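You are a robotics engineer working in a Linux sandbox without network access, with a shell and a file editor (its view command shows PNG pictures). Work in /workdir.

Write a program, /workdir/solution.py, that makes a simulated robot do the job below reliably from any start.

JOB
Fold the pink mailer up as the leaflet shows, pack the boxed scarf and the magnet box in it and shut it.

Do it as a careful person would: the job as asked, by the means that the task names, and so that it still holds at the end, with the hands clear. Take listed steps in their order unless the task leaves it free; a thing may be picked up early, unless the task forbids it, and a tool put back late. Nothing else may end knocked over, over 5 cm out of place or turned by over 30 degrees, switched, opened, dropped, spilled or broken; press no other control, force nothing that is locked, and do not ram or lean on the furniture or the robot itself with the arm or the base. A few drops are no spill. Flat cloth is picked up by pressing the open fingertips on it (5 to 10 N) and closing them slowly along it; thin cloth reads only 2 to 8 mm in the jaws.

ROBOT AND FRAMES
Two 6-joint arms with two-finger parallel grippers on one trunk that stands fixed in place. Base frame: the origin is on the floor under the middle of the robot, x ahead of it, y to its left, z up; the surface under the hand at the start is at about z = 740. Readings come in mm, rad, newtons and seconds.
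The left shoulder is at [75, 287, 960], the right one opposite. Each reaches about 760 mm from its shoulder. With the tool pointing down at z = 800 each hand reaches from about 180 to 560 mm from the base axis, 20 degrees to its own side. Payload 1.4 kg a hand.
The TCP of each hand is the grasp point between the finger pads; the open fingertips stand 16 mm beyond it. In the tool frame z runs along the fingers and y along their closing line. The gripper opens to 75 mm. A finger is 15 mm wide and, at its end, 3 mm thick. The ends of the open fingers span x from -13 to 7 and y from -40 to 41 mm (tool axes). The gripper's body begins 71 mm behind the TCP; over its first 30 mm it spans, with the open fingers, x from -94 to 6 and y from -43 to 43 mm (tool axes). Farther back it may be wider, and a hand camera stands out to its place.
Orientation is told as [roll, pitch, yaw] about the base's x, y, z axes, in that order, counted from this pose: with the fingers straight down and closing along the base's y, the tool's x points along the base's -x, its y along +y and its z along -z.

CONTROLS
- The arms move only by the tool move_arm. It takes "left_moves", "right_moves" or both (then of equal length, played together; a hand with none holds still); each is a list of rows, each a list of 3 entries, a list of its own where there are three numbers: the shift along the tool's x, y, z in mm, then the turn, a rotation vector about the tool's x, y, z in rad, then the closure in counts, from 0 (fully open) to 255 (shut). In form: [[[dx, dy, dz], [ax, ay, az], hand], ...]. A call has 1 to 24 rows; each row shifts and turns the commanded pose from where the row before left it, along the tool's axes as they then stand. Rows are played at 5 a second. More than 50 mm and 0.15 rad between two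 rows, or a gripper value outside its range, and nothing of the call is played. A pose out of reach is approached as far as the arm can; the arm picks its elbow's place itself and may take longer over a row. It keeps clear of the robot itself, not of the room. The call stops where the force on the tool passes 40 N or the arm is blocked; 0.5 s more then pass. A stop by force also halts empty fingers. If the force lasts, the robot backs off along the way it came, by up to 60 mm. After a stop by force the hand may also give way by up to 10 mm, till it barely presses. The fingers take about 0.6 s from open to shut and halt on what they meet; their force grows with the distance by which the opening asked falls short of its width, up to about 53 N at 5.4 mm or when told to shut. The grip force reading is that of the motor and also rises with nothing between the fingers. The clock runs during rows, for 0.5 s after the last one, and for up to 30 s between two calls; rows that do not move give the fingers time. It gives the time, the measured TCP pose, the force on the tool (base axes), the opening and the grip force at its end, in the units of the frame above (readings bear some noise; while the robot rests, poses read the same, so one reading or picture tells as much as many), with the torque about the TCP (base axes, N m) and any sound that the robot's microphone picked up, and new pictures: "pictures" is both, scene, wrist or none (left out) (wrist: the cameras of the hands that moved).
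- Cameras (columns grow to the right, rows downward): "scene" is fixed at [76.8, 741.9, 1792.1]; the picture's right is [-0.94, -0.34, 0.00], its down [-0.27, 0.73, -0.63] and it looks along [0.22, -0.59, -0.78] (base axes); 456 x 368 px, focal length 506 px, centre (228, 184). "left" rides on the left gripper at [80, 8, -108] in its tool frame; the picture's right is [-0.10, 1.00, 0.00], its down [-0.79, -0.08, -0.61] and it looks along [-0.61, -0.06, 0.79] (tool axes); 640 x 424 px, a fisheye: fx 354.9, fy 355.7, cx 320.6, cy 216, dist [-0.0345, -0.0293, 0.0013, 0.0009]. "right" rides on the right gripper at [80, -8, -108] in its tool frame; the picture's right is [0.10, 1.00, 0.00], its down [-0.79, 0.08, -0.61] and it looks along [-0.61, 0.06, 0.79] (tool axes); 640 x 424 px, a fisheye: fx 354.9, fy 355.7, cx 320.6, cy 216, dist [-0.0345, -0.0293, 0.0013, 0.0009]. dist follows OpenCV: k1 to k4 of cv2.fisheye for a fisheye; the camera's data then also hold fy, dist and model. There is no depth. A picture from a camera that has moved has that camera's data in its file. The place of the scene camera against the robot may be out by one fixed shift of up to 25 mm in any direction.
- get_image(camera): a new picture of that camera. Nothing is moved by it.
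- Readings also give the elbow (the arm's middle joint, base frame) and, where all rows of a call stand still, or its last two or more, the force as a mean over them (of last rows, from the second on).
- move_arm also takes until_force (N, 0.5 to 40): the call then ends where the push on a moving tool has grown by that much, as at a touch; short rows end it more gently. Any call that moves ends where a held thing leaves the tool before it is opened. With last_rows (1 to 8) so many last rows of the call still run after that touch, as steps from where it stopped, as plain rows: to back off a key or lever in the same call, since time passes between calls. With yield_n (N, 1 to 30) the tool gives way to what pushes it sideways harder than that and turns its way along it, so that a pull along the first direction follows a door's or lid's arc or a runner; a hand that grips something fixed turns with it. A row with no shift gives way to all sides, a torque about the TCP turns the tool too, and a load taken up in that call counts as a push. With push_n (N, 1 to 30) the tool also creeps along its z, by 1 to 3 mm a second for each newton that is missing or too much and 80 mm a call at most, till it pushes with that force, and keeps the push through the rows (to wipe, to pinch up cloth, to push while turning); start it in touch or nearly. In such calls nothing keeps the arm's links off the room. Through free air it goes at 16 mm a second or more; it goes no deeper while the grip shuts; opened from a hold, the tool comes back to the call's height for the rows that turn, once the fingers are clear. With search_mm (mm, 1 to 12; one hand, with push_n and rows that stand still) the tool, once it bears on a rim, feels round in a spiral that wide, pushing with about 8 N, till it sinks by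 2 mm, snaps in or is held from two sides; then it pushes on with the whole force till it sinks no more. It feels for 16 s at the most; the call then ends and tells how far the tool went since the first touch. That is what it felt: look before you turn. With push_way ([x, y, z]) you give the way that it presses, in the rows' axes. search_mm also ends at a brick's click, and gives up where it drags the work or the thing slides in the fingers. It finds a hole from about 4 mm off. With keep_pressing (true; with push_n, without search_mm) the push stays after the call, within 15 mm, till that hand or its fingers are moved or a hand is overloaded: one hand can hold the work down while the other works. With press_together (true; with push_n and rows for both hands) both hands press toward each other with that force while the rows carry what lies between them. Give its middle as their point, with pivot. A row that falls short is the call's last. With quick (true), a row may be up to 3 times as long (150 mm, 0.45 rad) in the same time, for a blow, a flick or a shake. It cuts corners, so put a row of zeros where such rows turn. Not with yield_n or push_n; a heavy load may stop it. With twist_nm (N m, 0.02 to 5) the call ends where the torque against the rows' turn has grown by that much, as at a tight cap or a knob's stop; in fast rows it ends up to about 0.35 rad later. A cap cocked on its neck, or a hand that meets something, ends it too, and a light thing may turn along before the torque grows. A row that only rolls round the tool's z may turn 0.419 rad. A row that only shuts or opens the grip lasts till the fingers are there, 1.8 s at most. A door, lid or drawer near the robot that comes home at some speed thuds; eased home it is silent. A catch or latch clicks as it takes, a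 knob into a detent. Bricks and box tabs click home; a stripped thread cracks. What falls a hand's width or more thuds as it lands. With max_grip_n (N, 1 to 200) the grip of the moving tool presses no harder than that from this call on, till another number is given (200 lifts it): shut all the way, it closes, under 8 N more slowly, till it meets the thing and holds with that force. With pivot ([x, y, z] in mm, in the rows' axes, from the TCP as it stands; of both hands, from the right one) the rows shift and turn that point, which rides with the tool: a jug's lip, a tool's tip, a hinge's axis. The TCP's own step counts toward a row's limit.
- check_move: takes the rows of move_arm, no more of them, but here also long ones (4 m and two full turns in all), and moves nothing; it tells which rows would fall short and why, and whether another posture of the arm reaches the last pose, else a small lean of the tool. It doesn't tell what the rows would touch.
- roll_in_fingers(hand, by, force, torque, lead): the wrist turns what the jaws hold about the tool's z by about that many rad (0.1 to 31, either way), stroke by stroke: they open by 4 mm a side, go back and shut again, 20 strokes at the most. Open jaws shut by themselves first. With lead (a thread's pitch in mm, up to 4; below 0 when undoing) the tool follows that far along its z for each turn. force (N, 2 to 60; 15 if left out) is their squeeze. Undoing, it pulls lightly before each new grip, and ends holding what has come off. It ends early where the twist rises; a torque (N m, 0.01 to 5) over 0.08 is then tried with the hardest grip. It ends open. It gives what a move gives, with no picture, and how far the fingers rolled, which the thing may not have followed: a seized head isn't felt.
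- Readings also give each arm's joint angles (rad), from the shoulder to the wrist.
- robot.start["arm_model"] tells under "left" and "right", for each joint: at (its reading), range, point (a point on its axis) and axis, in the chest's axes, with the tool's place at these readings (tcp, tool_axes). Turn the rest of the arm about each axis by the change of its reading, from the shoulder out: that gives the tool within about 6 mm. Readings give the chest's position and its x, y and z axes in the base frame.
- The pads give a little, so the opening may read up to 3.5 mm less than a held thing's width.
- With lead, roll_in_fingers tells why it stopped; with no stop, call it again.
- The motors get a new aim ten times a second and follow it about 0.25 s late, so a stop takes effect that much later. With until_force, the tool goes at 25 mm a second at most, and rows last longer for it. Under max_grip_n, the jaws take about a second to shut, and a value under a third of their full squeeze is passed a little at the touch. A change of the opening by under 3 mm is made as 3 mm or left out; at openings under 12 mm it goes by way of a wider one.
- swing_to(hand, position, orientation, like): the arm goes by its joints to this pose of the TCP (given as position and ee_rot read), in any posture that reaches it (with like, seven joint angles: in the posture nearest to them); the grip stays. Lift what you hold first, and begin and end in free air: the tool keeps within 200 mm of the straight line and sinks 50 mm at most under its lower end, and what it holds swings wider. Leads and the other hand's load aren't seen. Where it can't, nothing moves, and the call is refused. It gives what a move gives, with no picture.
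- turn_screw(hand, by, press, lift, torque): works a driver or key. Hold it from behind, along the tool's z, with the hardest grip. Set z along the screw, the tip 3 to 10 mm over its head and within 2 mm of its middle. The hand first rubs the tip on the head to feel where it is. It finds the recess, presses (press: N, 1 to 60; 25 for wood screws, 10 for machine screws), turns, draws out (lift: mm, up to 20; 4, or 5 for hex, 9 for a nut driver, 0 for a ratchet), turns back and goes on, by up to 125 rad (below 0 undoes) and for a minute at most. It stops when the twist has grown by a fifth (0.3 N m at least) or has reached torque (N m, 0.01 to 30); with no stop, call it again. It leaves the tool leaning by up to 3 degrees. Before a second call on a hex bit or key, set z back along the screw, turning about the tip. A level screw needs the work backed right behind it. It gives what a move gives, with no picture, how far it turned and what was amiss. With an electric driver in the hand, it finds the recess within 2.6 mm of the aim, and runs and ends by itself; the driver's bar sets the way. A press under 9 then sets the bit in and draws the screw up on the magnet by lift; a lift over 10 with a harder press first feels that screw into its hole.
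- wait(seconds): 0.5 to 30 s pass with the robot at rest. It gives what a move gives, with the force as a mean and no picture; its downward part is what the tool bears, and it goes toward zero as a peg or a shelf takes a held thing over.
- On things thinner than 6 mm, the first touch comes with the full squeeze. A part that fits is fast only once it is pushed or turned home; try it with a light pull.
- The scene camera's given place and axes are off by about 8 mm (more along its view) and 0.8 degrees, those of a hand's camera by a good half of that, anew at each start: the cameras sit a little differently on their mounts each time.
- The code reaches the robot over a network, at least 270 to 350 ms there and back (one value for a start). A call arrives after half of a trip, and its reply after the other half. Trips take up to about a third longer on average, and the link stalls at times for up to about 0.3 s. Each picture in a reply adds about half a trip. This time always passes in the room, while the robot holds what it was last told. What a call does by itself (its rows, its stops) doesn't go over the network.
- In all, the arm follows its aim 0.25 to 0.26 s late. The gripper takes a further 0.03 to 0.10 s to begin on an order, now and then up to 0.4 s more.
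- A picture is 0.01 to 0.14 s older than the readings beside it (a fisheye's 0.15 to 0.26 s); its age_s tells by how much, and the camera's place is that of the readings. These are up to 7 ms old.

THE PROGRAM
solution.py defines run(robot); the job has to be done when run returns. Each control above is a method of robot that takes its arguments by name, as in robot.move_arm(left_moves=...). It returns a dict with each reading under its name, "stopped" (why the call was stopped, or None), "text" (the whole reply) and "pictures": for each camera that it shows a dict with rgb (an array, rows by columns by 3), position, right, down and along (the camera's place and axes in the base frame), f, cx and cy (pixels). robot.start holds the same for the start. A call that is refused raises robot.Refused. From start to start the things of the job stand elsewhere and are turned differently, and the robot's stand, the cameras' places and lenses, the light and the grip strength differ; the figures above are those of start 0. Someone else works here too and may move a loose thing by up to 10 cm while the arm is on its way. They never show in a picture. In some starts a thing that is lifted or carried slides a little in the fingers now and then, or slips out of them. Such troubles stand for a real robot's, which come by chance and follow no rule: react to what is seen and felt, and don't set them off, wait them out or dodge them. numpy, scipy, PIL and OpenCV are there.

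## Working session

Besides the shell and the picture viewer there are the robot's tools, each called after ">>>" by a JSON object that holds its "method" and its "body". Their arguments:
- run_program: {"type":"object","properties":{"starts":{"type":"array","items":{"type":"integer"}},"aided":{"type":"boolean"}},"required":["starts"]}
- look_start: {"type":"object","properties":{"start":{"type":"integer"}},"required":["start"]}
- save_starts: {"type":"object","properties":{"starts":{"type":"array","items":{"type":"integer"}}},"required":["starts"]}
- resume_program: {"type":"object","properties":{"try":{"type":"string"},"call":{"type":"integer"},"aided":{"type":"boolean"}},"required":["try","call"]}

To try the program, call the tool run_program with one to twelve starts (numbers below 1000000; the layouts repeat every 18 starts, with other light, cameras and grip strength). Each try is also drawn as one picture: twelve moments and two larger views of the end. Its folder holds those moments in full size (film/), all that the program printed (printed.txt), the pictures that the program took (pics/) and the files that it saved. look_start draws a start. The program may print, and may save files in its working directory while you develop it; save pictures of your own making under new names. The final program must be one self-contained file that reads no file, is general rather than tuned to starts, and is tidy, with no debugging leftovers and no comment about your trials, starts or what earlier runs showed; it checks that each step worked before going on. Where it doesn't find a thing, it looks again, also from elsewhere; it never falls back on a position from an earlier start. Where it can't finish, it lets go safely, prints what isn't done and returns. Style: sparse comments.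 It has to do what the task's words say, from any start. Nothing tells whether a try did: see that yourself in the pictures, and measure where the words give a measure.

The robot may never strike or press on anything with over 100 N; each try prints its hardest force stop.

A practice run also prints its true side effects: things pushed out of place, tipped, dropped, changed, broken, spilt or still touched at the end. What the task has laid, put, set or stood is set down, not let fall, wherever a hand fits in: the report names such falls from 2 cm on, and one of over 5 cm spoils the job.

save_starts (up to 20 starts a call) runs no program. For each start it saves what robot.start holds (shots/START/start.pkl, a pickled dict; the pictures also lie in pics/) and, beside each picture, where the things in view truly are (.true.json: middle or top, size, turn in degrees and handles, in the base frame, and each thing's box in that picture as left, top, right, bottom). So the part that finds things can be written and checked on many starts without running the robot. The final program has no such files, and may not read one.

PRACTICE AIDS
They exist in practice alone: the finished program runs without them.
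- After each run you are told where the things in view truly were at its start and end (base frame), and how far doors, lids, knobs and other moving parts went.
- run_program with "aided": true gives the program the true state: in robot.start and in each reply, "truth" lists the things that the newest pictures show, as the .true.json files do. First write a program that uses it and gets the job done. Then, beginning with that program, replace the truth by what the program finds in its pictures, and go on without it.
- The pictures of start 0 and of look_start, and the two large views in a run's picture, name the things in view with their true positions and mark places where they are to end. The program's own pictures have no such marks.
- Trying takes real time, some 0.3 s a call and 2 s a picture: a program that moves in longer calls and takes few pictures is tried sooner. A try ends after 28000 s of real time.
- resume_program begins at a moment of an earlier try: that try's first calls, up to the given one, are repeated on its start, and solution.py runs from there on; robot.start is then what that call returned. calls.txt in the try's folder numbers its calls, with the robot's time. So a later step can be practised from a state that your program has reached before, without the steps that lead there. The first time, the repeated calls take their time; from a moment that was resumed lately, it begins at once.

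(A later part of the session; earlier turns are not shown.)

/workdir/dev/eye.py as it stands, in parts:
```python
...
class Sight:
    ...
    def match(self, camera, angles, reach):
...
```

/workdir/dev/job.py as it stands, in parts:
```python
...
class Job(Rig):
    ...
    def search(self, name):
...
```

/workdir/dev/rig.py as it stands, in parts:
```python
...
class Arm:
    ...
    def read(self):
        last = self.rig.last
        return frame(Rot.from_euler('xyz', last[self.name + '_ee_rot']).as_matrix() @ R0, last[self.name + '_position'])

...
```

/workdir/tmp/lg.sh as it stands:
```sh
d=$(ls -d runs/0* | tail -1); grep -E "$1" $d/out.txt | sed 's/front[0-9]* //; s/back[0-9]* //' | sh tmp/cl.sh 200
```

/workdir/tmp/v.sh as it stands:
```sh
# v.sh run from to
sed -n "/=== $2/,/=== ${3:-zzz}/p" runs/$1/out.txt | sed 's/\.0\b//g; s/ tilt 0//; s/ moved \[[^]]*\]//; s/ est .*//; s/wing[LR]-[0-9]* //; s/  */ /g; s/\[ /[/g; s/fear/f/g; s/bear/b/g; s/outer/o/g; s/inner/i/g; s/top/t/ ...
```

```bash
cd /workdir && cat > tmp/q.py <<'E'
import re,glob
for f in sorted(glob.glob('/workdir/runs/025*/out.txt')+glob.glob('/workdir/runs/03[67]*/out.txt')):
    L=open(f).read().split('\n'); out=[]; dn=pl=None
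    for l in L:
        m=re.match(r' *\d+ ([lr]) (down|preloaded|pried) tip \[ *(\S+) +(\S+) +(\S+?) *\] o (\S+) g (\S+) F \[(\S+), (\S+), (\S+)\]',l)
        if not m: continue
        s=m[1].upper(); x,y,z=map(float,m.group(3,4,5))
        if m[2]=='down': dn=(x,y,z)
        elif m[2]=='preloaded': pl=(y,z,abs(float(m[9])),float(m[10]),float(m[7]))
        else:
            g=lambda n:(float(re.search(n+s+r'(-?\d+)',l)[1]) if re.search(n+s+r'(-?\d+)',l) else 0)
            if dn is None: continue
            if dn[1]>150: out.append(f"S{'+' if g('top')>15 else '-'}({dn[1]-186.9:.0f},{pl[0]-186.9:.0f},dz{pl[1]-dn[2]:.1f},g{pl[4]:.1f})")
            else: out.append(('b' if x>0 else 'f')+('+' if g('bear' if x>0 else 'fear')>22 else '-'))
    print(f.split('/')[-2],*out)
E
python tmp/q.py
```

```text
025_start0
025_start1
025_start10
025_start13
025_start16
025_start2
025_start7
025_start9
036_start0 b+ f+ S+(6,-3,dz-1.8,g2.7)
036_start10 b+ f+ S+(4,-0,dz-2.6,g2.8) S-(-1,-20,dz1.1,g0.4) S-(0,-30,dz3.2,g0.0) S-(0,-27,dz2.9,g0.1) S-(0,-35,dz3.8,g0.1)
036_start13 b+ f+ S-(7,-4,dz-0.8,g2.9) S-(4,-4,dz-2.8,g2.7) S+(5,-3,dz-2.1,g2.5)
036_start2 b+ f+ S+(6,-3,dz-1.6,g2.9)
036_start7 b+ f+ S+(5,0,dz-2.7,g2.7) S-(-3,-14,dz-0.5,g1.1) S-(2,-18,dz1.5,g0.4) S-(1,-21,dz2.0,g0.7) S-(1,-32,dz2.8,g0.1)
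036_start9 b+ f+ S+(6,-3,dz-1.1,g2.8) S-(-2,-14,dz-1.0,g1.1) S-(4,-9,dz-1.3,g2.8)
037_start0 b+ f+ S-(9,1,dz-2.5,g3.4) S-(8,-4,dz-1.4,g3.2) S+(8,-1,dz-1.7,g2.2) S-(-3,-18,dz0.7,g0.1) S-(4,-16,dz-0.5,g1.3) S-(1,-4,dz-2.3,g1.5) S-(1,-12,dz-1.3,g0.9) S-(0,-6,dz-2.5,g2.0)
037_start10 b+ f+ S+(8,-1,dz-2.6,g3.1) S+(9,-2,dz0.9,g1.3)
037_start13 b+ f+
037_start16 b+ f+ S-(8,-4,dz-2.2,g2.0) S+(8,-6,dz-2.1,g3.5) S-(1,-8,dz-1.5,g1.9) S-(3,-10,dz-1.3,g1.3) S-(4,-4,dz-1.5,g1.6) S+(6,-6,dz-3.4,g2.5)
037_start2 b+ f+ S-(10,-3,dz-2.2,g2.2) S+(8,-3,dz-2.0,g3.1) S+(9,-2,dz-1.7,g2.6)
037_start9 b+ f+ S-(8,-2,dz-1.8,g2.3) S-(10,-4,dz-2.0,g4.0) S+(9,-1,dz-1.5,g2.5)
```

```bash
cd /workdir && for d in 025_start9 025_start13 027_start9 028_start9 029_start9 033_start9; do echo $d; grep -v look runs/$d/out.txt | sed -n '/ roll /,$p' | grep -v -e '^  File' -e '^    ' | sed 's/\.0\b//g; s/ tilt 0//; s/wing[LR]-[0-9]* //; s/  */ /g; s/\[ /[/g; s/[fb]ear[LR][0-9]* //g; s/outer/o/g; s/inner/i/g; s/top/t/g; s/front[0-9]* //; s/back[0-9]* //; s/, /,/g; s/ M \[[^]]*\]//' | cut -c1-110 | sed -n 3,14p; done
```

```text
025_start9
 216 l pinched tip [-6.6 79.6 19.5] o 9.2 F [4.7,-6,-2.7] oL90 tL69 iL111 -2 tilt 1
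 218 l pressed 12 tip [-5.4 80.2 10.6] o 9.2 F [-5.3,-0.9,13.1] oL90 tL73 iL107 -2
 220 l pressed 22 tip [-3.4 80.6 5.8] o 9.2 F [-8.8,-0.4,18.2] oL90 tL74 iL106 -2
 222 l pressed 27 tip [-3.6 80.2 4.8] o 9.2 F [-10,1.2,24.5] oL90 tL74 iL106 -3
Trace(most recent call last):
<run_path>.Trouble: a side did not latch
025_start13
 ! 235 stped in row 4 (left hand): the held thing left the tool; the commanded pose is now the measured one
 237 l pinched tip [-1.6 78.1 15.7] o 8.4 F [2.7,-3.4,-3.5] iL111 oL90 tL69 -7 tilt 1
 239 l pressed 12 tip [-2.1 78.8 10.6] o 8.4 F [-7.6,1.2,14.1] iL110 oL90 tL70 -7
 241 l pressed 22 tip [-1.8 78.8 10.2] o 8.6 F [-5.2,-0.5,16.7] iL110 oL90 tL70 -7
 243 l pressed 27 tip [-2.3 78.9 8.3] o 8.6 F [-8.9,1.5,28] iL110 oL90 tL70 -7
Trace(most recent call last):
<run_path>.Trouble: a side did not latch
027_start9
 216 l pinched tip [-6.3 79.9 19. ] o 9.2 g 10 F [4.8,-4.9,-9.2] oL90 tL70 iL110 -2 tilt 1
lean -1.8 yaw 0.5
 217 l grip 16 lean -1.8 yaw 0.5 tip [-6.5 80.2 18.9] o 9.2 g 10.4 F [6,-5,-8.8] oL90 tL70 iL110 -2 tilt 1
 218 l pressed 14 lean -1.6 yaw 0.1 tip [-4.4 81.2 6.6] o 9.2 g 9.8 F [-3.8,-0.6,13.8] oL90 tL73 iL107 -2
 219 l pressed 22 lean -1.7 yaw 0.4 tip [-4.2 81.2 6.2] o 9.2 g 10.1 F [-2.9,-1.5,13] oL90 tL74 iL106 -2
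 ! 220 stped in row 3 (left hand): the force on the tool passed its limit at 40 N (the readings are from after
 220 l pressed 30 lean -1.7 yaw 0.4 tip [-4. 80.7 6.1] o 9.2 g 9.7 F [-4.4,-0.2,14] oL90 tL74 iL106 -2
 ! 221 stped in row 4 (left hand): the force on the tool passed its limit at 42 N (the readings are from after
 221 l pressed 30 lean -1.8 yaw 0.5 tip [-4. 80.5 5.5] o 9.2 g 10.1 F [-9,3,19.4] oL90 tL74 iL106 -2
 226 l up again tip [-7.3 85.3 23. ] o 9.9 g 12.5 F [2.2,-0.9,-7.6] oL90 tL74 oR4 iL107 -1 tilt 4
 227 l grip 24 lean 0.8 yaw -0.2 tip [-7.8 86.5 22.7] o 9.2 g 31 F [4.7,-2.8,-6.5] oL90 tL74 oR4 iL106 0 tilt 
 228 l pressed 14 lean 0.5 yaw -0.5 tip [-7.6 85.2 3.2] o 8.8 g 30.3 F [-13.9,5.3,30.7] oL90 tL75 iL105 -2
028_start9
 ! 215 stped in row 10 (left hand): the held thing left the tool; the commanded pose is now the measured one
 216 l tilted lean -1.4 yaw 1.6 tilt 47.8 tip [17.6 78.6 18.1] o 13.3 g 3 F [-2.3,0.1,6.9] oL90 tL70 iL107 -8
 219 l grip lean -0.9 yaw -4.6 tilt 48.2 tip [-3.2 73.8 18.2] o 9.9 g 8.3 F [-3,-0.7,4.2] oL90 tL70 iL110 -8
 220 l pressed 8 lean -0.7 yaw -4.6 tilt 49 tip [-0.1 74.3 16.6] o 9.9 g 8.6 F [-6.2,-0.6,5.6] oL90 tL70 iL110
 ! 221 stped in row 4 (left hand): the force on the tool passed its limit at 40 N (the readings are from after
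 221 l pressed 14 lean -1.1 yaw -4.2 tilt 50 tip [4.3 73. 15.5] o 9.9 g 10.1 F [-4.5,1.6,9.8] oL90 tL70 iL110 
 ! 222 stped in row 4 (left hand): the force on the tool passed its limit at 42 N (the readings are from after
 222 l pressed 22 lean -1.3 yaw -3.4 tilt 52.4 tip [12.6 70.6 18.1] o 10.2 g 9.7 F [0.2,1.3,6.6] oL90 tL69 iL1
 ! 223 stped in row 4 (left hand): the force on the tool passed its limit at 43 N (the readings are from after
 224 l pressed 30 lean -1.4 yaw -2.7 tilt 54.8 tip [20.9 69. 21.3] o 9.9 g 9.6 F [2.3,-0.5,-0.6] oL90 tL68 iL1
=== s_side1 call 225 t 439 oL90 tL68 iL112 wingR-21
029_start9
 ! 215 stped in row 9 (left hand): the held thing left the tool; the commanded pose is now the measured one
 215 l near tip [-4.4 75.4 22.4] o 11.6 g 0.9 F [0,-1.3,-2.6] oL90 tL70 iL108 -4
 216 l grip 14 tip [-4.2 76.2 22.2] o 9.2 g 10.7 F [0.3,-1.9,-0.6] oL90 tL70 iL110 -4
 217 l pressed 14 tip [-2.4 76.2 14.2] o 9.2 g 10.8 F [-5.2,-0.1,14.2] oL90 tL72 iL108 -4
 218 l pressed 22 tip [-0. 76.2 4.3] o 9.2 g 11.2 F [-13.8,3.9,29.6] oL90 tL74 iL107 -4
 219 l pressed 30 tip [0.1 76.3 4.1] o 9.2 g 12.1 F [-11.7,2.9,30.1] oL90 tL74 iL107 -4
 223 l near tip [-3.5 78.7 21.4] o 14.3 g 0.8 F [0.9,-1.3,-4.7] oL90 tL73 iL106 -4
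 224 l grip 18 tip [-3.9 78.1 21.8] o 8.8 g 34.1 F [5.9,-5.2,-0.8] oL90 tL73 iL107 -3
 225 l pressed 14 tip [-3.7 78.2 21.4] o 8.8 g 34.1 F [-0.7,-2,0.3] oL90 tL74 iL106 -4
 ! 226 stped in row 4 (left hand): the force on the tool passed its limit at 40 N (the readings are from after
 226 l pressed 22 tip [-2.9 77.7 19.5] o 8.8 g 33.8 F [-9.7,2.1,13.1] oL90 tL75 iL105 -4
 ! 227 stped in row 4 (left hand): the force on the tool passed its limit at 41 N (the readings are from after
033_start9
 215 l pinched tip [-4. 77.2 22.9] o 9.2 g 9.8 F [2.7,-3.8,0.3] oL90 tL70 iL110 -4
 216 l pressed 14 tip [-3.1 77.5 16. ] o 9.5 g 10.7 F [-4.9,-2.1,14.3] oL90 tL74 iL106 -4
 217 l pressed 24 tip [-0.5 76.6 5.8] o 9.9 g 12.7 F [-4.5,-2.8,11.5] oL90 tL75 iL105 -4
 218 l pressed 26 tip [-0.3 77. 4.8] o 9.9 g 14.4 F [-7.8,-2.7,20.1] oL90 tL74 iL106 -4
 219 l pressed 26 tip [1.2 77. 4.5] o 10.2 g 14.1 F [-9.9,-1.8,23.5] oL90 tL73 iL107 -4
 225 l pinched tip [-3.3 80.6 21.7] o 8.8 g 30.6 F [-2,-1.2,0.5] oL90 tL70 iL110 -3
 226 l pressed 14 tip [-4. 81.1 18.4] o 8.8 g 31 F [-4.9,-2.1,19.9] oL90 tL72 iL109 -3
 227 l pressed 24 tip [-0.5 81.5 14.5] o 8.8 g 30.9 F [-9.2,-2,21.7] oL90 tL74 iL106 -4
 228 l pressed 26 tip [1.9 81.8 8.9] o 8.8 g 31.5 F [-11.6,-1.8,26.4] oL90 tL77 iL104 -4
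 229 l pressed 26 tip [3.7 81.9 5.7] o 8.8 g 30.9 F [-10.5,-1.7,26.2] oL90 tL78 iL102 -4
 235 l pinched tip [-2.5 82.8 21.7] o 8.8 g 32.8 F [-0.4,-1.6,-0.5] oL90 tL73 iL107 -4
 236 l pressed 14 tip [-3.2 83.5 18.5] o 8.8 g 33.3 F [-4.3,-2.5,18.7] oL90 tL74 iL106 -4
```

```bash
cd /workdir && grep -n "def roll_side" -A42 runs/025_start1/solution.py | sed -n 1,50p | cut -d- -f2- | cut -c1-150;  grep -v look runs/025_start7/out.txt | sed -n '/ roll /,$p' | grep -v -e '^  File' -e '^    ' | sed 's/\.0\b//g; s/wing[LR]-[0-9]* //; s/  */ /g; s/\[ /[/g; s/bear[LR][0-9]* //g; s/fear/f/g; s/outer/o/g; s/inner/i/g; s/top/t/g; s/front[0-9]* //; s/back[0-9]* //; s/, /,/g' | cut -c1-150 | head -24
```

```text
1022:    def roll_side(self, arm):
        for preload in (26, 30, 26, 34):
            self.pry(arm, -6, 214.7, SIDE_LIFT, 22, preload, opening=56)
            if 2 * arm.angle('outer') + arm.angle('top') + arm.angle('inner') > 6:
                break
        else:
            raise Trouble('a side would not lift off the table')
        arm.go(astride(-13, 238, 60, 27, 25), astride(-13, 232, 16, 27, 38), opening=0, still=2)
        self.look(arm)
        arm.settle(astride(-13, 224, 7, 27, 38), 1)
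        for rows in (ROLL[:8], ROLL[8:]):
            arm.go(*[astride(*row) for row in rows], opening=[row[-1] for row in rows], step=10, still=1)
            self.note(arm, 'roll')
        self.heard = ''
        arm.go(*[astride(*row) for row in PINCH], opening=[row[-1] for row in PINCH], step=2, still=2)
        self.note(arm, 'pinched')
        for force in (12, 22, 27):
            arm.press(force, rows=6)
            self.note(arm, f'pressed {force}')
            if 'click' in self.heard:
                arm.press(14, rows=3, keep_pressing=True)
                return
        raise Trouble('a side did not latch')

    def take_wall(self, arm, x, ahead):
        def at(z, opening=34):
            return astride(x, 85 - opening / 2, z, ahead, 0, opening)
        for _ in range(3):
            arm.go(shifted(at(115), (-15, 40, 0)), at(84), opening=34, still=2)
            self.look(arm)
            arm.settle(at(76), 1)
            arm.go(at(46), step=15, still=1)
            arm.set_grip(0, rows=4, max_grip_n=30)
            self.note(arm, 'wall held')
            if 6 < arm.opening < 14:
                return
            self.leave_wall(arm)
        raise Trouble('a side wall could not be gripped')

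    def leave_wall(self, arm):
        arm.set_grip(26, rows=3, max_grip_n=200)
        arm.rise(24)
        T = arm.pose()
 253 r roll tip [-15.5 100.5 74.4] o 64.4 F [3.5,-3,-0.6] fL90 iR7 tR35 oR85 fR89 M [433,-134] -1 tilt 0
 255 r roll tip [-9.3 74.2 13.3] o 29.8 F [-4.6,-1,3.2] fL90 iR60 tR98 oR89 fR89 M [433,-134] -1 tilt 0
 257 r pinched tip [-10.1 83.8 17.8] o 8.9 F [0.6,-0.1,-9.8] fL90 iR103 tR77 oR90 fR90 M [432,-135] -2 tilt 1
 ! 258 heard: click,click
 259 r pressed 12 tip [-9.1 84.6 11.9] o 8.9 F [0.6,-0.6,-3] fL90 iR100 tR80 oR90 fR90 M [432,-135] -2 tilt 0
=== s_side1 call 261 t 502 fL90 iR100 tR81 oR90 fR90 wingL-16
 269 l down tip [1.9 192.3 5.7] o 55.7 F [-3.3,2,15.5] fL82 iR100 tR81 oR90 fR90 M [434,-135] -2 tilt 0
 270 l preloaded tip [1.5 184.3 5.1] o 56 F [-4.1,10.2,7.1] fL82 iR100 tR81 oR90 fR90 M [434,-135] -2 tilt 0
 272 l pried tip [3.3 146.5 84.4] o 55.9 F [-2.7,4.7,-1.7] fL82 iR99 tR81 oR90 fR90 tL35 iL14 oL17 M [435,-135] -2 tilt 0
 280 l roll tip [-9.2 100.2 78.3] o 64 F [-5.5,4.4,3.4] fL88 iR99 tR81 oR90 fR90 tL50 iL9 oL74 M [441,-141] -3 tilt 0
 282 l roll tip [-0.6 69.3 16.3] o 30.6 F [-5.3,4.3,2.3] fL89 iR99 tR81 oR90 fR90 tL98 iL62 oL89 M [441,-141] -3 tilt 0
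 284 l pinched tip [0.8 79.1 18.4] o 8.7 F [3.8,-5.4,-3] fL90 iR99 tR81 oR90 fR90 tL73 iL107 oL90 M [442,-140] -2 tilt 0
 286 l pressed 12 tip [-0.6 79.8 13.7] o 8.7 F [-3.5,1.2,18.6] fL90 iR99 tR81 oR90 fR90 tL74 iL106 oL90 M [442,-140] -2 tilt 0
 288 l pressed 22 tip [-0.3 80.2 12.2] o 8.7 F [-6.4,2.3,22.9] fL90 iR99 tR81 oR90 fR90 tL75 iL106 oL90 M [442,-140] -2 tilt 0
 290 l pressed 27 tip [0. 80.3 11.4] o 8.7 F [-8.7,2.3,28.6] fL90 iR99 tR81 oR90 fR90 tL76 iL105 oL90 M [442,-140] -2 tilt 0
Trace(most recent call last):
<run_path>.Trouble: a side did not latch
```

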